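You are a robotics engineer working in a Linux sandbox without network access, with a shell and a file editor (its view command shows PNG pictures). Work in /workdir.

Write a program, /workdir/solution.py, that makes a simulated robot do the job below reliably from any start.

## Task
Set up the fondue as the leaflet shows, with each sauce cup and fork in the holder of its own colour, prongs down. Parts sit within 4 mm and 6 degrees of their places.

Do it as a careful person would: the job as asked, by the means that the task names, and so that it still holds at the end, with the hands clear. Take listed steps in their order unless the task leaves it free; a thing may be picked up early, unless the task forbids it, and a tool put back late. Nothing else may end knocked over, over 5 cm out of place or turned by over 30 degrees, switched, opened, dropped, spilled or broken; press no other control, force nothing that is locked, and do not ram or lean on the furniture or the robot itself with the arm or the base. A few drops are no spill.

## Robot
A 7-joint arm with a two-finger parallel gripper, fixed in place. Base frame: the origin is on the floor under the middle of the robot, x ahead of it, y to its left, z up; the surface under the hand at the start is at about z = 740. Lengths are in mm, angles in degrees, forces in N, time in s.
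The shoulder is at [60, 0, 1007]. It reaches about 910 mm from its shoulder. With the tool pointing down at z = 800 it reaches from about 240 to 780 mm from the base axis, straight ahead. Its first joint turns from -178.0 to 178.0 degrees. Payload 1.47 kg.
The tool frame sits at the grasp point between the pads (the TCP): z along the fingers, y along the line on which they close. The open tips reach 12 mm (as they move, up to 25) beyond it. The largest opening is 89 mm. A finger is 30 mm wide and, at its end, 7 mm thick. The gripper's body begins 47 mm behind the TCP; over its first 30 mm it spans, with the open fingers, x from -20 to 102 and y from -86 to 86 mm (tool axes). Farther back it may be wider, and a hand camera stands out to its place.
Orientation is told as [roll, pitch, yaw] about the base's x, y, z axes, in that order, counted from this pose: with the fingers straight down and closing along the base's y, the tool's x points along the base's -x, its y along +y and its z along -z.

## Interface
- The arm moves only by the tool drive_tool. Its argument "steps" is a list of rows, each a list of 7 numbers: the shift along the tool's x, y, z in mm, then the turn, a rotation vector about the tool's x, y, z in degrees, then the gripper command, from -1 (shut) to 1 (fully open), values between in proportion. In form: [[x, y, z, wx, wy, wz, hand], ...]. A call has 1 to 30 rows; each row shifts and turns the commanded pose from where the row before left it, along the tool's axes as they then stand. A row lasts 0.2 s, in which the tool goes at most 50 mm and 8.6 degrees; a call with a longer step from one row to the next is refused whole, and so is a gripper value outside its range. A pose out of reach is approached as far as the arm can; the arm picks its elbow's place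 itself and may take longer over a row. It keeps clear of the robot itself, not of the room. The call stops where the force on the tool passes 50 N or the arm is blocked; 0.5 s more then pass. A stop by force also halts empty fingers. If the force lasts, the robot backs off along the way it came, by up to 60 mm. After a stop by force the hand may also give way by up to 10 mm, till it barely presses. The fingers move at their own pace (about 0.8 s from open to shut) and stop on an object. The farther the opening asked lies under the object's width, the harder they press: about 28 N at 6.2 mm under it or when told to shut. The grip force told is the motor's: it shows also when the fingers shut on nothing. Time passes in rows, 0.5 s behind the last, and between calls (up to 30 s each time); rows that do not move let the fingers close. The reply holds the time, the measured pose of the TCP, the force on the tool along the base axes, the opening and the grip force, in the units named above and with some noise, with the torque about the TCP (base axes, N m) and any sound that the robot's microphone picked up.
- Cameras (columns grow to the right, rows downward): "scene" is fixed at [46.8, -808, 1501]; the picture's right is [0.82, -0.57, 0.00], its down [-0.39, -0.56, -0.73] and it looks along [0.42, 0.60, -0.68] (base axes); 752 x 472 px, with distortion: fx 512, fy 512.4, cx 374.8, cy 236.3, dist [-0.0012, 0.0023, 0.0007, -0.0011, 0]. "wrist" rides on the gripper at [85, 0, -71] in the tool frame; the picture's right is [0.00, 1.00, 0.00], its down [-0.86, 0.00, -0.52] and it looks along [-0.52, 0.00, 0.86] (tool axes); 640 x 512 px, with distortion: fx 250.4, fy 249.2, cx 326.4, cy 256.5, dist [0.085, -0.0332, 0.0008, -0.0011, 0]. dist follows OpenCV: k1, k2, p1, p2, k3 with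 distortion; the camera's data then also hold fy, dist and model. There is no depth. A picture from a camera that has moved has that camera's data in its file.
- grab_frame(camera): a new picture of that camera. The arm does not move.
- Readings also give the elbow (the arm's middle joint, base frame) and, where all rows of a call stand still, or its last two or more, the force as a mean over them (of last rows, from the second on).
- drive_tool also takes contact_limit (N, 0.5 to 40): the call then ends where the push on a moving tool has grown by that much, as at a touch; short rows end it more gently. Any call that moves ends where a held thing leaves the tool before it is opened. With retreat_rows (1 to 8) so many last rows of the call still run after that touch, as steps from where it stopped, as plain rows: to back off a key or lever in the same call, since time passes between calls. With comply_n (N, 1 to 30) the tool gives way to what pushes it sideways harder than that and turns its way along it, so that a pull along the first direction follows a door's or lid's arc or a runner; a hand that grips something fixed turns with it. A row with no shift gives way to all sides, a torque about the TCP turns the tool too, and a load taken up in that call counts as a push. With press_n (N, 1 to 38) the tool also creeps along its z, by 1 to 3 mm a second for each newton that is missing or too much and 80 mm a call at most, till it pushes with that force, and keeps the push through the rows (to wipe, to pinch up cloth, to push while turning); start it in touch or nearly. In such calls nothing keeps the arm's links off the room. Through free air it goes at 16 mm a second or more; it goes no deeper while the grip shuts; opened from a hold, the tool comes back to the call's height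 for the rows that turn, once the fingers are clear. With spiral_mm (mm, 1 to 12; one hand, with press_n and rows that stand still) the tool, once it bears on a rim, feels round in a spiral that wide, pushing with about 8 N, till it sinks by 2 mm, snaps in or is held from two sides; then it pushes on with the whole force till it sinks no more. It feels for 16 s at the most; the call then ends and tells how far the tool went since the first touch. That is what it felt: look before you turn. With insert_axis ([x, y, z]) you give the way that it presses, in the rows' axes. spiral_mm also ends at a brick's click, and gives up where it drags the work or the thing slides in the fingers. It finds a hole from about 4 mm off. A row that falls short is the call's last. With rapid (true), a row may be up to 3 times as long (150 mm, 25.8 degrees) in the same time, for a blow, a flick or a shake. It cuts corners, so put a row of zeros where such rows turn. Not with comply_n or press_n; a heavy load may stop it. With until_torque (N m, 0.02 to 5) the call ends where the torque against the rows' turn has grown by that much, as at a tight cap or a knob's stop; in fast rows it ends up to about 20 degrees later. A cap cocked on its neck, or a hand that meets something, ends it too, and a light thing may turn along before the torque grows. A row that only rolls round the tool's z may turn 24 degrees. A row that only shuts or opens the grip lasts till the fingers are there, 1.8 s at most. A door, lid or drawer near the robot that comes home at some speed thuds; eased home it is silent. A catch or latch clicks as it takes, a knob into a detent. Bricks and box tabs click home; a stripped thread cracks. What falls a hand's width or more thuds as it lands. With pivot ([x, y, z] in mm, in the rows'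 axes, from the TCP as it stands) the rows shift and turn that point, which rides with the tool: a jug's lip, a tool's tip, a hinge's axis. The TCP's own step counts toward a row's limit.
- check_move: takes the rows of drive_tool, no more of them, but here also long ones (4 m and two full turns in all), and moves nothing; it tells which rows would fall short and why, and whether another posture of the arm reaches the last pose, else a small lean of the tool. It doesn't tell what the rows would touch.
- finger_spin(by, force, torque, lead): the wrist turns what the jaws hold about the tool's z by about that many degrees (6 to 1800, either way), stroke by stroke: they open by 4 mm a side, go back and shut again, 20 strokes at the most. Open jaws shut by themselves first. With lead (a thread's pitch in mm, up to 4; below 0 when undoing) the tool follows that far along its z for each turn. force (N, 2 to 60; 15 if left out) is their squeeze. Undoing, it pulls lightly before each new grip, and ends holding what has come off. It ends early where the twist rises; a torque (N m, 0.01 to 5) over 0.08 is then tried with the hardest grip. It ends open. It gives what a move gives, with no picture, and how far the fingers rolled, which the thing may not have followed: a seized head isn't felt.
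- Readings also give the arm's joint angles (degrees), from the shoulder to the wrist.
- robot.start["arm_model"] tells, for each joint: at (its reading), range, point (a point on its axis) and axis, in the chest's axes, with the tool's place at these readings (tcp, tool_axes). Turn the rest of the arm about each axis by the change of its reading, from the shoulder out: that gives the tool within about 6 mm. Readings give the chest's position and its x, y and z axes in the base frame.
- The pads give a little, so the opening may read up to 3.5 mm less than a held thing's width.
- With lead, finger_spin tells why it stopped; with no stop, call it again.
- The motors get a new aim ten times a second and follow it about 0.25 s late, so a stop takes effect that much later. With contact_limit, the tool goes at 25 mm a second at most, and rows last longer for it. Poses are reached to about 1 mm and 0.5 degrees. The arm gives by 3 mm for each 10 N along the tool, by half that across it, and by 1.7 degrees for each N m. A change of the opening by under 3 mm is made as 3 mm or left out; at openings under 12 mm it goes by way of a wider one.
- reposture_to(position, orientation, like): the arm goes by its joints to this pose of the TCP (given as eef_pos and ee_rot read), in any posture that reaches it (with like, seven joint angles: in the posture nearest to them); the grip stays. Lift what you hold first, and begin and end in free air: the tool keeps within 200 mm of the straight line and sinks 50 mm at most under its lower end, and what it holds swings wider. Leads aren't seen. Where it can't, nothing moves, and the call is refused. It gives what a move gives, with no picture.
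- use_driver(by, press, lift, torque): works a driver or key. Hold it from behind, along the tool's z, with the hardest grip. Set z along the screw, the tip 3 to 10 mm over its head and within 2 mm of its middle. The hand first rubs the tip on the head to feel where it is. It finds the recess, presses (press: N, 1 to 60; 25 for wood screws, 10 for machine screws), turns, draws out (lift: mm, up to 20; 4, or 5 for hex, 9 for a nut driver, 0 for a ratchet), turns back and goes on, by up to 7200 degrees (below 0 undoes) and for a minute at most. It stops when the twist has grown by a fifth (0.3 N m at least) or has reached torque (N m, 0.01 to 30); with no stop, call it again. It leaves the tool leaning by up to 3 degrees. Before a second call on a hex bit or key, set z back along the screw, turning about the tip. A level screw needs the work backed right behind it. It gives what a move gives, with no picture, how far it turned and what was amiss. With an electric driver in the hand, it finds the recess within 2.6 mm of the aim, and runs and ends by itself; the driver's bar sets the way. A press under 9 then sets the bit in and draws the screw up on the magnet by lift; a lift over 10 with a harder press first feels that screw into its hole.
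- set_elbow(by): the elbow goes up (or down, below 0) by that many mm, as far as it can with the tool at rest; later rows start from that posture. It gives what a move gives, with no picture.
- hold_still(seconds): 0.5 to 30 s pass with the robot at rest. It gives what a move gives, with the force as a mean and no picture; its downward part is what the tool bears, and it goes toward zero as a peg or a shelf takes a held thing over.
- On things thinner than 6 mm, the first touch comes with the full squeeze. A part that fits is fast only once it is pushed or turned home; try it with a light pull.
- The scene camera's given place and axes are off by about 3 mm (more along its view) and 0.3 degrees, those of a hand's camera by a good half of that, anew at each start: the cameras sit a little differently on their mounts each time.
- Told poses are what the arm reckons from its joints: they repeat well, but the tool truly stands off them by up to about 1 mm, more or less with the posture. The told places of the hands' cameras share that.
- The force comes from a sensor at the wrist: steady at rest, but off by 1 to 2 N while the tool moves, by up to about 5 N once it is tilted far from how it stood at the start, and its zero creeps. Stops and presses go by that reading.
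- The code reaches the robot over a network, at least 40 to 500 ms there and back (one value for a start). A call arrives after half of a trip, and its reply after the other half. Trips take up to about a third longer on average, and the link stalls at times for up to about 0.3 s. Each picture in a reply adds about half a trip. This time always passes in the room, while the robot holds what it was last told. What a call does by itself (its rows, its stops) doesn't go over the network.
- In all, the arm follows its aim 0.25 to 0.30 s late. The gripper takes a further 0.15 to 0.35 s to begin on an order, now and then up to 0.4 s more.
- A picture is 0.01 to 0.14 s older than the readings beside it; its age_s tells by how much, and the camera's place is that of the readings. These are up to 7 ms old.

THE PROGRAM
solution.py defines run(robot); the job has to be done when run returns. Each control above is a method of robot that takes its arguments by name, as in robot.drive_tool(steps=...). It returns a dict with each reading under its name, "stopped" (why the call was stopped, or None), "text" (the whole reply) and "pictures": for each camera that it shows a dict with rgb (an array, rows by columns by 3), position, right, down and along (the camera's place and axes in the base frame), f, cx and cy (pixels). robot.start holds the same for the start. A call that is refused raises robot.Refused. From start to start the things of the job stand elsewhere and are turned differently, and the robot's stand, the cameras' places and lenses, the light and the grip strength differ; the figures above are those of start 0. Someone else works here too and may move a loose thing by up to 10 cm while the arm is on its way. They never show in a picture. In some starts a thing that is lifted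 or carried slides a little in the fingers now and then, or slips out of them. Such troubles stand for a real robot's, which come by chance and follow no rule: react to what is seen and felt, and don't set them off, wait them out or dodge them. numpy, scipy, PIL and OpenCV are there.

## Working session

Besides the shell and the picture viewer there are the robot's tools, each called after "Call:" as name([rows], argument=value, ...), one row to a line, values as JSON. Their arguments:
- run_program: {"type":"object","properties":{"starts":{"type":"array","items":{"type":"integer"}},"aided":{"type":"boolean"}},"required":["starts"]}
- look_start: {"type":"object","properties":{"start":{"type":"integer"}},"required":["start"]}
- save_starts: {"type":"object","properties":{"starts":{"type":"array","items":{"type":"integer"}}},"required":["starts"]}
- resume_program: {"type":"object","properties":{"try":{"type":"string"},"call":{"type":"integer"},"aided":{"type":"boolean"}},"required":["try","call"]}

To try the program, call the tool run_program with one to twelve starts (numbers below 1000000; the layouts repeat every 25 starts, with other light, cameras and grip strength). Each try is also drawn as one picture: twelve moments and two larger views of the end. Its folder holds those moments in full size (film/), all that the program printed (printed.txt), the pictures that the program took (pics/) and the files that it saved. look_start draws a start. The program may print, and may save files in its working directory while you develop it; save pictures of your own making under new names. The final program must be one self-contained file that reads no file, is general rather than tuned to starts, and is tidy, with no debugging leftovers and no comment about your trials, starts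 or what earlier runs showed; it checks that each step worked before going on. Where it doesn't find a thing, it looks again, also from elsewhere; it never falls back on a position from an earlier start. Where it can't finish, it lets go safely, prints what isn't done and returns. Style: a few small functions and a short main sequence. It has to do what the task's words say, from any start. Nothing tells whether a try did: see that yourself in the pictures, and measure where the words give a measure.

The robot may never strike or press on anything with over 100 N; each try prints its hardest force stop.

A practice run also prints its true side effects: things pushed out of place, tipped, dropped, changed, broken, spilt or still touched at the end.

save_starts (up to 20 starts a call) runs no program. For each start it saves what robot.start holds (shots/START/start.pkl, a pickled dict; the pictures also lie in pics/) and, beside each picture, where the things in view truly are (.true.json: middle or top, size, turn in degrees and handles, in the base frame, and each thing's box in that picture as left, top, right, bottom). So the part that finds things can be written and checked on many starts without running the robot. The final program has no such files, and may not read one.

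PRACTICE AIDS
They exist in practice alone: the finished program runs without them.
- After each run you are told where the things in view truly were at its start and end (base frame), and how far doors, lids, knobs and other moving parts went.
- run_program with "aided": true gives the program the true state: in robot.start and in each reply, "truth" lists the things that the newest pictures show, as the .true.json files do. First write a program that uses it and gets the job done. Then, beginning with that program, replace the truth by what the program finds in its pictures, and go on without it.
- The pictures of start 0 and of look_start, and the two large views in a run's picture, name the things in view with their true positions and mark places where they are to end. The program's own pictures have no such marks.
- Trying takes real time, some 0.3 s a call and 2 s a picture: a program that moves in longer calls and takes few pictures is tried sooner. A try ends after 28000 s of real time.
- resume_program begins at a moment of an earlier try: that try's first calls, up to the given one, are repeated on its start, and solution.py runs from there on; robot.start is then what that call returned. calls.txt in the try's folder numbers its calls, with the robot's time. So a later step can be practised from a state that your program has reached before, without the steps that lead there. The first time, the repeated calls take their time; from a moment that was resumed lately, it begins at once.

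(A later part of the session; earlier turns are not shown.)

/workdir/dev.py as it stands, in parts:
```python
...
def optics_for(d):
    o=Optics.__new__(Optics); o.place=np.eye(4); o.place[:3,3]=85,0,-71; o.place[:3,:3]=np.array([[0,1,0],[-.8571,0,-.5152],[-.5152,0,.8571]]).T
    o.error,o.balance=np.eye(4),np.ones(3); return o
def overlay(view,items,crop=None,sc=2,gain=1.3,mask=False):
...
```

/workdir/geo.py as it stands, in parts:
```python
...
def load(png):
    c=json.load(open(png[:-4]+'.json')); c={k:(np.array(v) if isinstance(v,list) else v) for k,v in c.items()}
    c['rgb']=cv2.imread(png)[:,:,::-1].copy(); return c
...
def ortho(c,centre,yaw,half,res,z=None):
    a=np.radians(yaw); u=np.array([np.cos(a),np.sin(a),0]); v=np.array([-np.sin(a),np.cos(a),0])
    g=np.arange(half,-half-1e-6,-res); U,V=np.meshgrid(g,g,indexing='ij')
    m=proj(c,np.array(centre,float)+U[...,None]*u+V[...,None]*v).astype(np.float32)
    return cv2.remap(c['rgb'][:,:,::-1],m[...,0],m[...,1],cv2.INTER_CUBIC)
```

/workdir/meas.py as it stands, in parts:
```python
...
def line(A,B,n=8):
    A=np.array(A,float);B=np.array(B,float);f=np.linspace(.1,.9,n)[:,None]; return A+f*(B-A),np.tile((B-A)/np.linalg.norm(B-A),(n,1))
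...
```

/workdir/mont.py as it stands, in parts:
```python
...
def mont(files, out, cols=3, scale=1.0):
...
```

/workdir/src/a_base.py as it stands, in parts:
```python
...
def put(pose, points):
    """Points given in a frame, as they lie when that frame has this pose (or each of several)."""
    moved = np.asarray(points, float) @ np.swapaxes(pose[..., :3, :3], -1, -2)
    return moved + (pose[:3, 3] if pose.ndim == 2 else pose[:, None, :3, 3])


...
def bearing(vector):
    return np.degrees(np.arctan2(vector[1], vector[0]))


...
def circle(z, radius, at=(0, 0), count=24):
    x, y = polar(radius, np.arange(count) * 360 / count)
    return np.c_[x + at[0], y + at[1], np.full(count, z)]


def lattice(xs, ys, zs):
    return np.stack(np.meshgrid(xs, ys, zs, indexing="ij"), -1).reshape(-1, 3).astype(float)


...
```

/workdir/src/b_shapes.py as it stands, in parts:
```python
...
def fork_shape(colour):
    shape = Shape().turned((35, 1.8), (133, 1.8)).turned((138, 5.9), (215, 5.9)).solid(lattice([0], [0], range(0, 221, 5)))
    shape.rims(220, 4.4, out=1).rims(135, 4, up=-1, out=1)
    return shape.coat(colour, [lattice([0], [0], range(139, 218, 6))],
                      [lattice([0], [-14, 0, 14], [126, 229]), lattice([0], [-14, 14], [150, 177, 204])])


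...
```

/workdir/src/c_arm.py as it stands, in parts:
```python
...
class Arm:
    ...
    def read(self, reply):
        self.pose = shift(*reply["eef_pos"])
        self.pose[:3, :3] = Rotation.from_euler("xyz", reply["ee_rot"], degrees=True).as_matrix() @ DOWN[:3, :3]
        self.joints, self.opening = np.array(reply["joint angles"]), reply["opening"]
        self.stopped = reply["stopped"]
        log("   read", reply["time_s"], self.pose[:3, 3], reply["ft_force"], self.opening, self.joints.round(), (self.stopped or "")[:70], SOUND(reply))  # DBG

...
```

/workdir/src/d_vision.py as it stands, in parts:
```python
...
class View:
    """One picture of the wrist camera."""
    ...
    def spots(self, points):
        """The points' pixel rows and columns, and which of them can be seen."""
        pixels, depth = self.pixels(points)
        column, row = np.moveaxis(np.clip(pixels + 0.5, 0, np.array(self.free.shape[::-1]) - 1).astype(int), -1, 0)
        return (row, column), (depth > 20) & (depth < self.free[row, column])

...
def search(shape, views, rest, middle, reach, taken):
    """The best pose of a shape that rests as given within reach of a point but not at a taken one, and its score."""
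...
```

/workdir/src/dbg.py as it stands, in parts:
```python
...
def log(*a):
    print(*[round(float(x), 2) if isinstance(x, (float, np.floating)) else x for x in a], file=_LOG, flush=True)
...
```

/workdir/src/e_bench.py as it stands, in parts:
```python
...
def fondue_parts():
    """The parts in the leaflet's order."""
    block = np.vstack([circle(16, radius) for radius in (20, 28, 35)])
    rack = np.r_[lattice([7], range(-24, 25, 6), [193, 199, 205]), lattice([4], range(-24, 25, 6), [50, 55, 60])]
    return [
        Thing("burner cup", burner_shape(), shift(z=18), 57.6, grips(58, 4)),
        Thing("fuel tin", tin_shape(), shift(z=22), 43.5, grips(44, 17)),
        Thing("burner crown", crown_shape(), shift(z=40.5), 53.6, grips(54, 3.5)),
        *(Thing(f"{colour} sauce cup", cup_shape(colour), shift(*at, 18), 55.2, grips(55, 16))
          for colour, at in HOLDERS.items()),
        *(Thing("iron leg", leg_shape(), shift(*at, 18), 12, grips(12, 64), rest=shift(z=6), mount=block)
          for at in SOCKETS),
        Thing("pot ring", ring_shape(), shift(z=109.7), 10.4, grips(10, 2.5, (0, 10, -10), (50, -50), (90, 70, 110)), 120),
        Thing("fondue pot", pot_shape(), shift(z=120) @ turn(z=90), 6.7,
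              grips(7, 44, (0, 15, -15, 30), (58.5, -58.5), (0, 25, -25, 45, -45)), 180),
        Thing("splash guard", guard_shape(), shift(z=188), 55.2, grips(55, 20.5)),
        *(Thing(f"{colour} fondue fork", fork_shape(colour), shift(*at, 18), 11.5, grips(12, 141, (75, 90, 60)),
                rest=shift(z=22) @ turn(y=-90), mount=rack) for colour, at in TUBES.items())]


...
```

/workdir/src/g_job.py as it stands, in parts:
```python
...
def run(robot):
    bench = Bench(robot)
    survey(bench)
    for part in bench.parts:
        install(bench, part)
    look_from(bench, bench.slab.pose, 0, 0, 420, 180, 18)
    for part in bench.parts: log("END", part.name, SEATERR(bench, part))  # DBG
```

```bash
cd /workdir; cat mont.py geo.py | head -40; ls runs/020_start203/pics | wc -l; ls runs/020_start203/pics | head -5; cat > dv.py <<'E'
from dev import *
def run_views(d):
    """look number -> picture file"""
    fs=sorted(glob.glob(f'runs/{d}/pics/*_wrist.png'))
    return fs
def fits(d):
    out=[]
    with open(f'runs/{d}/fits.pkl','rb') as f:
        while True:
            try: out.append(pickle.load(f))
            except EOFError: return out
E
python3 - <<'E'
from dv import *
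fs=run_views('020_start203'); print(len(fs),fs[:3],fs[-3:])
print(open('runs/020_start203/calls.txt').read().count('grab_frame'))
E
```

```text
import sys, cv2, numpy as np
def mont(files, out, cols=3, scale=1.0):
    ims=[cv2.imread(f) if isinstance(f,str) else f for f in files]
    ims=[cv2.resize(i,None,fx=scale,fy=scale,interpolation=cv2.INTER_AREA if scale<1 else cv2.INTER_CUBIC) for i in ims]
    h=max(i.shape[0] for i in ims); w=max(i.shape[1] for i in ims)
    rows=(len(ims)+cols-1)//cols
    M=np.zeros((rows*h,cols*w,3),np.uint8)
    for k,i in enumerate(ims):
        M[k//cols*h:k//cols*h+i.shape[0],k%cols*w:k%cols*w+i.shape[1]]=i
    cv2.imwrite(out,M)
if __name__=='__main__':
    mont(sys.argv[4:],sys.argv[1],int(sys.argv[2]),float(sys.argv[3]))
import json, numpy as np, cv2
def load(png):
    c=json.load(open(png[:-4]+'.json')); c={k:(np.array(v) if isinstance(v,list) else v) for k,v in c.items()}
    c['rgb']=cv2.imread(png)[:,:,::-1].copy(); return c
def K(c): return np.array([[c['f'],0,c['cx']],[0,c.get('fy',c['f']),c['cy']],[0,0,1.]])
def ray(c,uv):
    n=cv2.undistortPoints(np.array(uv,float).reshape(-1,1,2),K(c),np.array(c['dist'],float)).reshape(-1,2)
    return n[:,:1]*c['right']+n[:,1:]*c['down']+c['along']
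def onz(c,uv,z):
    r=ray(c,uv); return c['position']+r*((z-c['position'][2])/r[:,2])[:,None]
def proj(c,P):
    P=np.asarray(P,float); d=P-c['position']
    zc=d@c['along']; x=d@c['right']/zc; y=d@c['down']/zc
    k1,k2,p1,p2,k3=c['dist']; r2=x*x+y*y; g=1+r2*(k1+r2*(k2+r2*k3))
    return np.stack([c['f']*(x*g+2*p1*x*y+p2*(r2+2*x*x))+c['cx'],c['fy']*(y*g+p1*(r2+2*y*y)+2*p2*x*y)+c['cy']],-1)
def tri(pairs):
    A=np.zeros((3,3));b=np.zeros(3)
    for c,uv in pairs:
        r=ray(c,uv)[0]; r/=np.linalg.norm(r); M=np.eye(3)-np.outer(r,r); A+=M; b+=M@c['position']
    return np.linalg.solve(A,b)
def ortho(c,centre,yaw,half,res,z=None):
    a=np.radians(yaw); u=np.array([np.cos(a),np.sin(a),0]); v=np.array([-np.sin(a),np.cos(a),0])
    g=np.arange(half,-half-1e-6,-res); U,V=np.meshgrid(g,g,indexing='ij')
    m=proj(c,np.array(centre,float)+U[...,None]*u+V[...,None]*v).astype(np.float32)
    return cv2.remap(c['rgb'][:,:,::-1],m[...,0],m[...,1],cv2.INTER_CUBIC)
134
000_scene.json
000_scene.png
000_wrist.json
000_wrist.png
003_wrist.json
66 ['runs/020_start203/pics/000_wrist.png', 'runs/020_start203/pics/003_wrist.png', 'runs/020_start203/pics/006_wrist.png'] ['runs/020_start203/pics/397_wrist.png', 'runs/020_start203/pics/403_wrist.png', 'runs/020_start203/pics/406_wrist.png']
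65
```

```bash
cd /workdir; cat >> dv.py <<'E'
def view_of(d,n,opening):
    F=[f for f in fits(d) if f[0]<=n][-1]
    o=optics_for(d); o.error,o.balance=F[3],F[4]
    return View(load(run_views(d)[n]),o,opening)
def bright(im,g=1.3): return np.clip(255*(im/255*g)**0.8,0,255).astype(np.uint8)
E
python3 - <<'E'
from dv import *
ims=[]
for d,n in (('020_start203',50),('020_start203',53),('020_start207',57),('020_start202',54),('020_start202',63)):
    im=bright(cv2.imread(run_views(d)[n]))[120:480,240:410]; ims.append(im)
mont(ims,'v/a.png',5,2)
E
```

```text
(no output)
```

View /workdir/v/a.png

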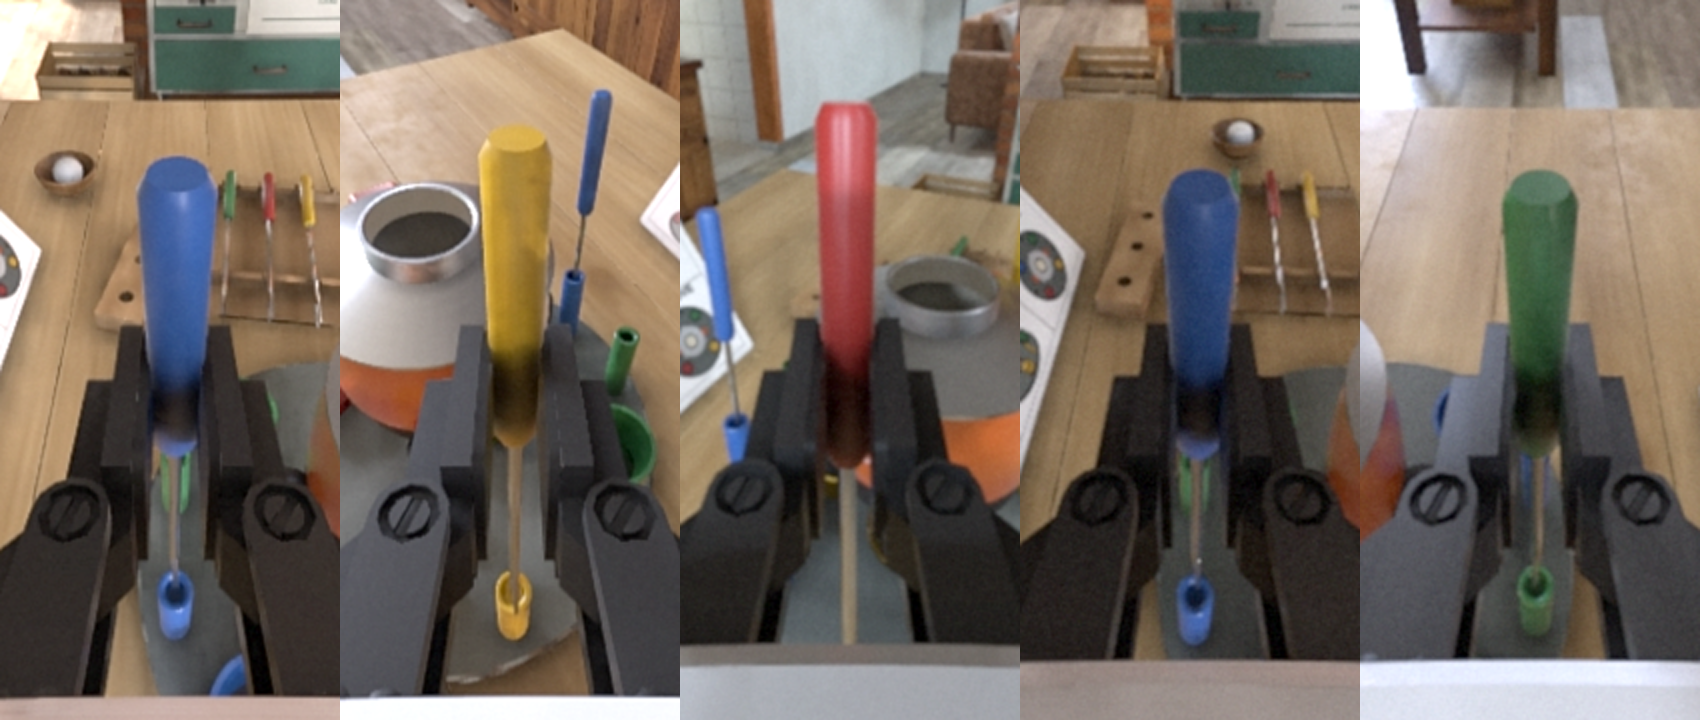

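```bash
cd /workdir
cat > inh.py <<'E'
import sys,glob,re,numpy as np,collections
np.set_printoptions(precision=1,suppress=True,linewidth=200)
R=collections.defaultdict(list)
for d in sorted(sum((glob.glob(f'runs/{a}_*') for a in sys.argv[1:]),[])):
    L=[l for l in open(d+'/log.txt').read().split('\n') if not l.startswith(('   read','  look','  swing'))]
    for i,l in enumerate(L[:-2]):
        m=re.search(r'refit (.*?) (-?[\d.]+) moved \[(.*?)\] \[(.*?)\] err \[(.*?)\] tilt (.*)/(.*)',l)
        if not m: continue
        f=lambda t:np.array([float(x) for x in t.split()])
        n=m.group(1).split()[-1] if 'burner' not in m.group(1) else m.group(1)
        kind='hand' if 'refit slab' in L[i+1] and n!='slab' else 'slab' if n=='slab' else 'conf' if ('confirm' in L[i+1] or 'UNSEEN' in L[i+1]) else 'pick'
        if kind=='hand' and ' 0 ' not in L[i+2][-40:]: pass
        R[kind,n].append(np.r_[float(m.group(2)),f(m.group(5)),f(m.group(5))-f(m.group(3)),float(m.group(6)),float(m.group(7))])
for k in sorted(R):
    a=np.array(R[k]); a=a[abs(a[:,1:4]).max(1)<20]
    print(k,len(a),'score',np.percentile(a[:,0],[0,10,50]).round(2).tolist(),'err sd',a[:,1:4].std(0),'mean',a[:,1:4].mean(0),'max',abs(a[:,1:4]).max(0),'prior sd',a[:,4:7].std(0),'max',abs(a[:,4:7]).max(0), 'tilts',sorted(a[:,8].astype(int).tolist())[-4:] if k[0]=='hand' else '')
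E
python3 inh.py 014 020
```

```text
('conf', 'burner crown') 8 score [0.44, 0.44, 0.46] err sd [0.7 0.6 0.4] mean [0.2 0.1 1.1] max [1.4 0.9 2.1] prior sd [0.6 0.3 0.3] max [1.2 0.8 1.7] tilts 
('conf', 'burner cup') 8 score [0.0, -0.0, -0.0] err sd [0.9 0.9 0.3] mean [ 0.2  0.2 -0.2] max [1.8 1.3 0.6] prior sd [0.6 0.7 0.6] max [1.3 1.2 2.1] tilts 
('conf', 'cup') 32 score [0.29, 0.3, 0.38] err sd [0.7 0.8 0.3] mean [0.4 0.1 0.8] max [1.8 1.7 1.3] prior sd [0.6 0.6 0.8] max [1.6 1.7 3. ] tilts 
('conf', 'fork') 13 score [0.21, 0.26, 0.32] err sd [0.6 2.4 0.8] mean [-0.5  0.   0.9] max [1.3 4.5 1.8] prior sd [1.1 1.1 0.4] max [2.6 2.8 1. ] tilts 
('conf', 'guard') 8 score [0.17, 0.2, 0.27] err sd [0.4 0.6 0.5] mean [-0.1  0.2  0.6] max [0.6 1.1 1.2] prior sd [0.5 0.7 0.7] max [1.4 1.2 2.3] tilts 
('conf', 'leg') 24 score [0.03, 0.06, 0.15] err sd [1.1 0.9 0.9] mean [ 0.3 -0.   0.6] max [2.8 2.1 3.3] prior sd [1.  0.8 0.8] max [3.3 1.7 3.4] tilts 
('conf', 'pot') 8 score [0.23, 0.23, 0.24] err sd [0.6 0.7 0.4] mean [ 0.  -0.1  0.4] max [1.2 1.7 1. ] prior sd [1.2 0.8 0.7] max [2.9 1.9 2. ] tilts 
('conf', 'ring') 8 score [0.13, 0.14, 0.2] err sd [0.7 0.7 0.5] mean [-0.1  0.1 -0.2] max [1.4 1.2 0.9] prior sd [0.7 0.7 0.4] max [1.4 1.2 0.7] tilts 
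('conf', 'tin') 8 score [0.34, 0.35, 0.38] err sd [0.6 0.8 0.4] mean [0.8 0.2 0.5] max [1.8 1.5 1. ] prior sd [0.5 0.5 0.7] max [0.9 0.8 1.4] tilts 
('hand', 'burner crown') 8 score [0.42, 0.43, 0.44] err sd [0.7 0.7 0.2] mean [ 0.3 -0.   0.6] max [1.3 1.4 0.8] prior sd [0.9 0.8 0.3] max [1.6 1.8 0.9] tilts [0, 0, 0, 0]
('hand', 'burner cup') 8 score [0.04, 0.05, 0.1] err sd [0.5 0.7 0.3] mean [0.2 0.  0.2] max [0.8 1.2 0.5] prior sd [1.  0.9 0.4] max [2.1 1.7 1. ] tilts [0, 0, 0, 0]
('hand', 'cup') 34 score [0.15, 0.17, 0.21] err sd [0.7 0.8 0.4] mean [0.1 0.1 0.6] max [1.7 2.  1.3] prior sd [0.7 0.9 1. ] max [2.  2.1 6.4] tilts [0, 0, 0, 2]
('hand', 'fork') 15 score [0.22, 0.26, 0.29] err sd [0.6 1.3 0.6] mean [-0.1  0.2  0.3] max [1.2 2.4 1.6] prior sd [0.7 0.9 0.7] max [1.5 2.2 2. ] tilts [0, 0, 6, 6]
('hand', 'guard') 8 score [0.2, 0.22, 0.29] err sd [0.7 0.7 0.7] mean [0.1 0.1 0.6] max [1.3 1.2 2.2] prior sd [1.  0.9 0.6] max [1.9 2.2 1.2] tilts [0, 0, 0, 0]
('hand', 'leg') 28 score [0.07, 0.1, 0.13] err sd [1.  0.9 1.3] mean [-0.1 -0.   0.4] max [3.8 2.1 3.3] prior sd [0.9 1.  0.7] max [1.7 2.9 2.5] tilts [0, 1, 1, 1]
('hand', 'pot') 8 score [0.15, 0.16, 0.18] err sd [1.  0.8 0.4] mean [ 0.6 -0.4  0.2] max [2.3 1.9 0.8] prior sd [1.1 0.9 1.3] max [1.9 2.5 5.2] tilts [2, 2, 2, 2]
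('hand', 'ring') 8 score [0.21, 0.22, 0.24] err sd [0.7 0.7 0.3] mean [0.1 0.1 0.1] max [1.1 1.4 0.5] prior sd [1.  1.1 0.3] max [2.4 1.8 1.1] tilts [1, 1, 1, 1]
('hand', 'tin') 8 score [0.22, 0.25, 0.28] err sd [0.4 0.6 0.6] mean [ 0.3 -0.1  0.9] max [0.8 1.2 1.6] prior sd [0.7 1.  0.3] max [2.  1.8 0.9] tilts [0, 0, 0, 0]
('pick', 'burner crown') 8 score [0.43, 0.44, 0.46] err sd [0.9 0.7 0.1] mean [0.2 0.3 0.8] max [1.6 1.2 1. ] prior sd [1.  0.7 0. ] max [1.9 2.  0.5] tilts 
('pick', 'burner cup') 8 score [0.37, 0.37, 0.44] err sd [1.  0.9 0.3] mean [ 0.1 -0.  -0.1] max [1.6 2.  0.4] prior sd [1. 1. 0.] max [1.8 2.1 0.2] tilts 
('pick', 'cup') 33 score [0.31, 0.32, 0.35] err sd [0.6 0.8 0.2] mean [ 0.3 -0.   0.6] max [1.3 2.1 1. ] prior sd [0.9 1.  0. ] max [1.8 2.9 0. ] tilts 
('pick', 'fork') 23 score [0.24, 0.26, 0.3] err sd [0.5 0.7 0.1] mean [ 0.  -0.1  0.3] max [1.  2.3 0.6] prior sd [1.1 0.9 0. ] max [2.9 2.3 0.1] tilts 
('pick', 'guard') 8 score [0.38, 0.39, 0.43] err sd [1.1 0.7 0.3] mean [0.  0.2 0.4] max [2.  1.4 0.9] prior sd [1.1 0.9 0. ] max [2.  1.5 0. ] tilts 
('pick', 'leg') 24 score [0.34, 0.35, 0.39] err sd [0.6 0.8 0.1] mean [-0.   0.1  0.5] max [1.3 2.1 0.8] prior sd [0.6 1.1 0. ] max [1.4 2.6 0.5] tilts 
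('pick', 'pot') 8 score [0.27, 0.28, 0.29] err sd [0.5 0.4 0.1] mean [0.3 0.2 0.2] max [1.  0.8 0.4] prior sd [0.6 0.8 0. ] max [1.4 1.4 0. ] tilts 
('pick', 'ring') 8 score [0.24, 0.27, 0.32] err sd [1.  0.8 0.1] mean [-0.  0.  0.] max [2.  1.1 0.2] prior sd [1.1 0.9 0. ] max [2.2 1.5 0. ] tilts 
('pick', 'tin') 9 score [0.37, 0.39, 0.45] err sd [0.8 0.7 0.1] mean [0.3 0.2 0.3] max [1.7 1.2 0.5] prior sd [0.8 0.8 0. ] max [1.9 1.7 0.3] tilts 
('slab', 'slab') 144 score [0.0, 0.06, 0.15] err sd [0.9 1.  0.3] mean [0.1 0.1 0.2] max [3.  2.2 0.9] prior sd [0.9 1.  0.4] max [3.  1.8 0.9] tilts 
```

```bash
cd /workdir; python3 - <<'E'
from dv import *
ims=[];ims2=[];ims3=[]
for d in ['014_start200','014_start201']+[f'020_start20{i}' for i in range(2,8)]:
    F=fits(d)
    b=[f for f in F if f[1]=='burner cup'][-1]; v=view_of(d,b[0],76)
    ims.append(overlay(v,[],(put(b[2],[0,0,9]),90),1))
    b=[f for f in F if f[1]=='iron leg'][-1]; v=view_of(d,b[0],30)
    ims2.append(overlay(v,[],(put(b[2],[0,0,50]),90),1))
    b=[f for f in F if f[1]=='iron leg'][1]; v=view_of(d,b[0],12)
    ims3.append(overlay(v,[],(put(b[2],[0,0,60]),90),1))
mont(ims+ims2+ims3,'v/a.png',8,1.2)
E
```

```text
(no output)
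```

View /workdir/v/a.png

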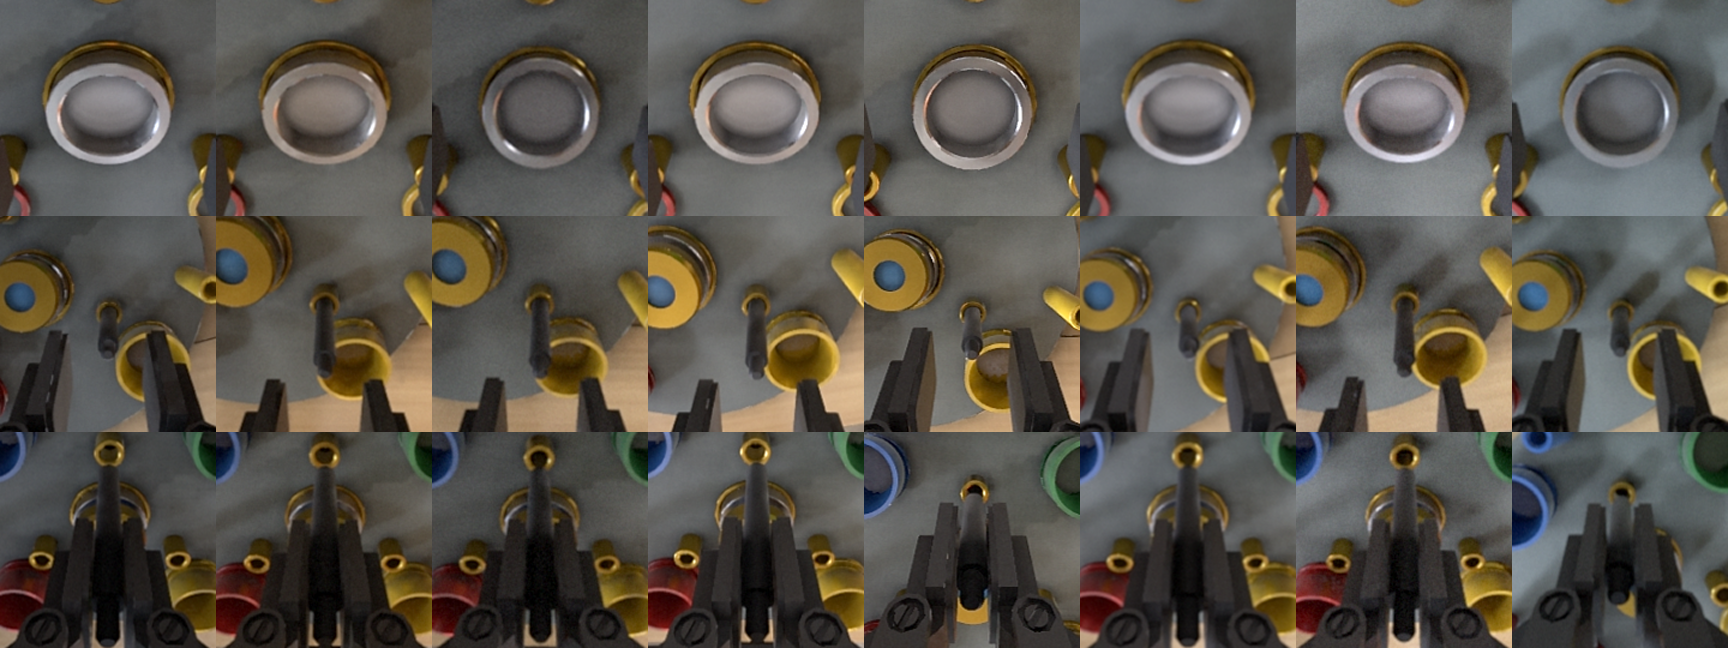

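```bash
cd /workdir; python3 - <<'E'
from dv import *
def st(v,P):
    s,seen=v.spots(P); c=(cv2.GaussianBlur(v.image,(0,0),1)*v.optics.balance)[s][seen]
    med=np.median((v.image*v.optics.balance).max(2)[v.hand>0])
    t=100*((c[:,0]+c[:,2])/2-c[:,1])/(c[:,1]+8); r=100*(c[:,0]-c[:,1])/(c[:,1]+8)
    return f"m{np.median(t):4.0f}±{t.std():2.0f} r{np.median(r):3.0f}±{r.std():2.0f} v{np.median(c.max(1))/med:.2f}"
for d in ['014_start200','014_start201']+[f'020_start20{i}' for i in range(2,8)]:
    F=fits(d); S=[f for f in F if f[1]=='slab'][0][2]
    b=[f for f in F if f[1]=='burner cup'][-1]; v=view_of(d,b[0],76)
    o=['stone '+st(v,put(S,circle(18,45,count=40))),'rim '+st(v,put(b[2],circle(17,26))),'in '+st(v,put(b[2],circle(4,10)))]
    b=[f for f in F if f[1]=='iron leg'][-1]; v=view_of(d,b[0],30)
    o+=['stone '+st(v,put(S,circle(18,45,count=40))),'leg '+st(v,put(b[2],lattice([0],[0],range(35,100,3))))]
    b=[f for f in F if f[1]=='pot ring'][-1]; v=view_of(d,b[0],30)
    o+=['ring '+st(v,put(b[2],circle(15,51.5)))]
    b=[f for f in F if f[1]=='splash guard'][0]; v=view_of(d,b[0],76)
    o+=['guard '+st(v,put(b[2],circle(12,50))),'wood '+st(v,put(b[2],circle(0,85)))]
    print(' | '.join(o))
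E
```

```text
stone m   1± 1 r  1± 2 v0.83 | rim m   5± 1 r  6± 3 v1.96 | in m   4± 0 r  6± 1 v1.51 | stone m   0± 1 r  1± 4 v0.51 | leg m   4± 1 r 11± 2 v0.23 | ring m   5± 1 r  4± 2 v0.49 | guard m   5± 2 r  7± 9 v1.38 | wood m   1± 1 r 25± 2 v1.00
stone m   0± 1 r  1± 4 v0.83 | rim m   4± 1 r 11± 3 v1.64 | in m   4± 0 r  9± 1 v1.31 | stone m  -0± 4 r  1±12 v0.71 | leg m   3± 2 r 10± 3 v0.22 | ring m   5± 1 r  5± 2 v0.48 | guard m   4± 2 r  8±12 v1.07 | wood m  -1± 1 r 21± 2 v1.00
stone m   1± 1 r -0± 2 v0.71 | rim m   4± 1 r  7± 3 v1.16 | in m   4± 0 r  5± 1 v0.91 | stone m  -0± 4 r  1± 9 v0.62 | leg m   4± 1 r  8± 1 v0.29 | ring m   5± 1 r  3± 2 v0.49 | guard m   5± 2 r  5± 7 v1.14 | wood m   1± 1 r 25± 2 v0.93
stone m  -0± 1 r  1± 3 v0.79 | rim m   3± 1 r  8± 2 v1.60 | in m   3± 0 r  7± 0 v1.36 | stone m  -1± 5 r  1±13 v0.68 | leg m   3± 1 r 10± 2 v0.25 | ring m   4± 1 r  4± 2 v0.50 | guard m   4± 4 r  7±13 v1.01 | wood m  -0± 0 r 24± 3 v1.01
stone m  -1± 1 r -2± 2 v0.76 | rim m   2± 1 r  5± 4 v1.14 | in m   2± 0 r  4± 1 v0.92 | stone m  -2± 1 r -1± 4 v0.50 | leg m   1± 1 r  5± 1 v0.29 | ring m   3± 1 r  3± 2 v0.51 | guard m   3± 2 r  4±10 v1.18 | wood m  -2± 1 r 20± 2 v1.01
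stone m   0± 1 r  1± 2 v0.84 | rim m   4± 1 r  6± 2 v1.69 | in m   4± 0 r  7± 0 v1.35 | stone m  -0± 1 r  0± 5 v0.52 | leg m   3± 1 r  8± 1 v0.25 | ring m   5± 1 r  6± 1 v0.49 | guard m   4± 2 r  7± 8 v0.94 | wood m   1± 1 r 24± 3 v1.03
stone m   3± 2 r  3± 2 v0.84 | rim m   9± 1 r  9± 3 v1.44 | in m   9± 0 r 11± 1 v1.15 | stone m   3± 5 r  3±14 v0.67 | leg m   7± 1 r 15± 3 v0.24 | ring m   8± 1 r  8± 2 v0.50 | guard m   9± 2 r 11± 8 v0.86 | wood m   4± 1 r 30± 3 v0.99
stone m   2± 1 r -1± 1 v0.78 | rim m   6± 0 r  5± 2 v0.88 | in m   6± 1 r  6± 2 v0.68 | stone m   1± 1 r -1± 3 v0.59 | leg m   1± 1 r  6± 2 v0.20 | ring m   6± 1 r  2± 1 v0.44 | guard m   5± 1 r  7± 7 v0.61 | wood m   1± 1 r 23± 3 v1.01
```

```bash
cd /workdir; cp -r src src_v1; python3 - <<'E'
from dv import *
from geo import ortho
ims=[]
for d,n in (('020_start203',5),('020_start207',5),('020_start204',4)):
    F=[f for f in fits(d) if f[1]=='yellow fondue fork'][0]; P=F[2]
    c=load(run_views(d)[n]); mid=put(P,[0,0,110]); mid[2]=748.4
    im=bright(ortho(c,mid,bearing(P[:3,2]),180,0.7))
    for k in range(-150,151,50): cv2.line(im,(0,int((180-k)/0.7)),(12,int((180-k)/0.7)),(0,0,255),1); cv2.line(im,(int((180-k)/0.7),0),(int((180-k)/0.7),12),(0,0,255),1)
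    ims.append(im)
mont(ims,'v/a.png',3,1)
E
```

```text
(no output)
```

View /workdir/v/a.png

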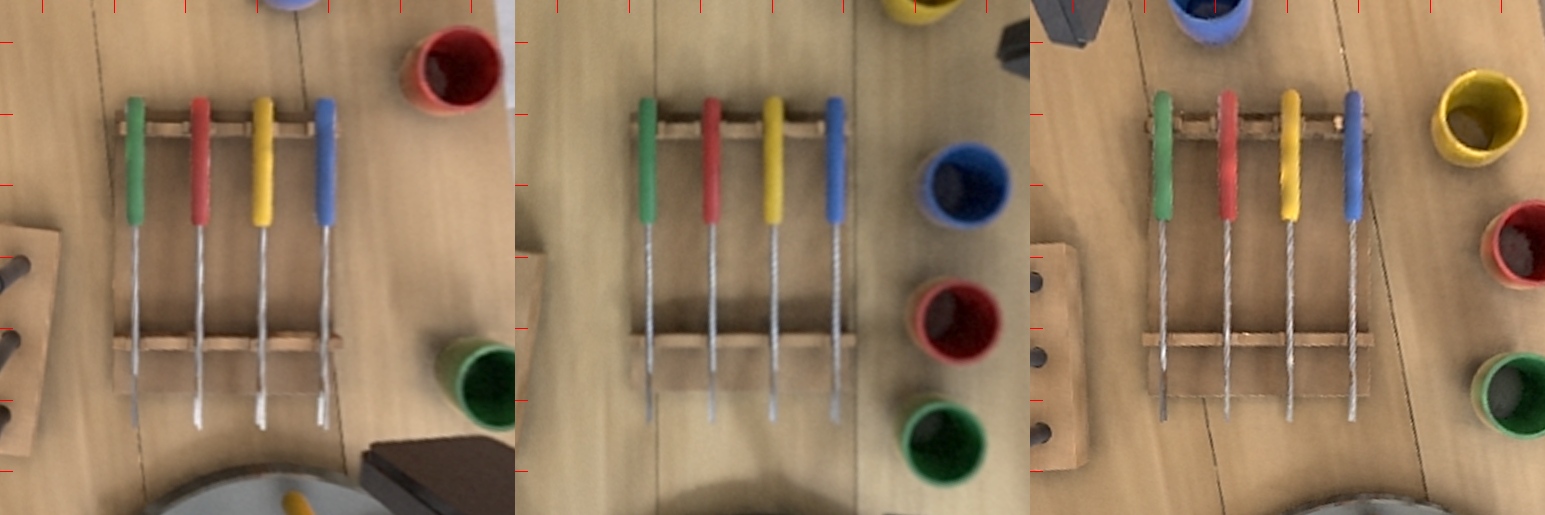

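```bash
cd /workdir; cat >> dv.py <<'E'
RUNS1=['014_start200','014_start201']+[f'020_start20{i}' for i in range(2,8)]
def in_hand(d,name):
    F=fits(d); return [f for f,g in zip(F,F[1:]) if name in f[1] and g[1]=='slab' and g[0]==f[0]]
E
python3 - <<'E'
from dv import *
ims=[];ims2=[]
for d in RUNS1[:1]+RUNS1[3:5]+RUNS1[7:]:
    for f in in_hand(d,'fork')[:2]:
        v=view_of(d,f[0],11.5); sh=fork_shape(f[1].split()[0])
        ims.append(overlay(v,[(sh,f[2])],(put(f[2],[0,0,214]),26),4,1.5)); ims2.append(overlay(v,[(sh,f[2])],(put(f[2],[0,0,136]),26),4,2.5))
mont(ims+ims2,'v/a.png',8,1)
E
```

```text
(no output)
```

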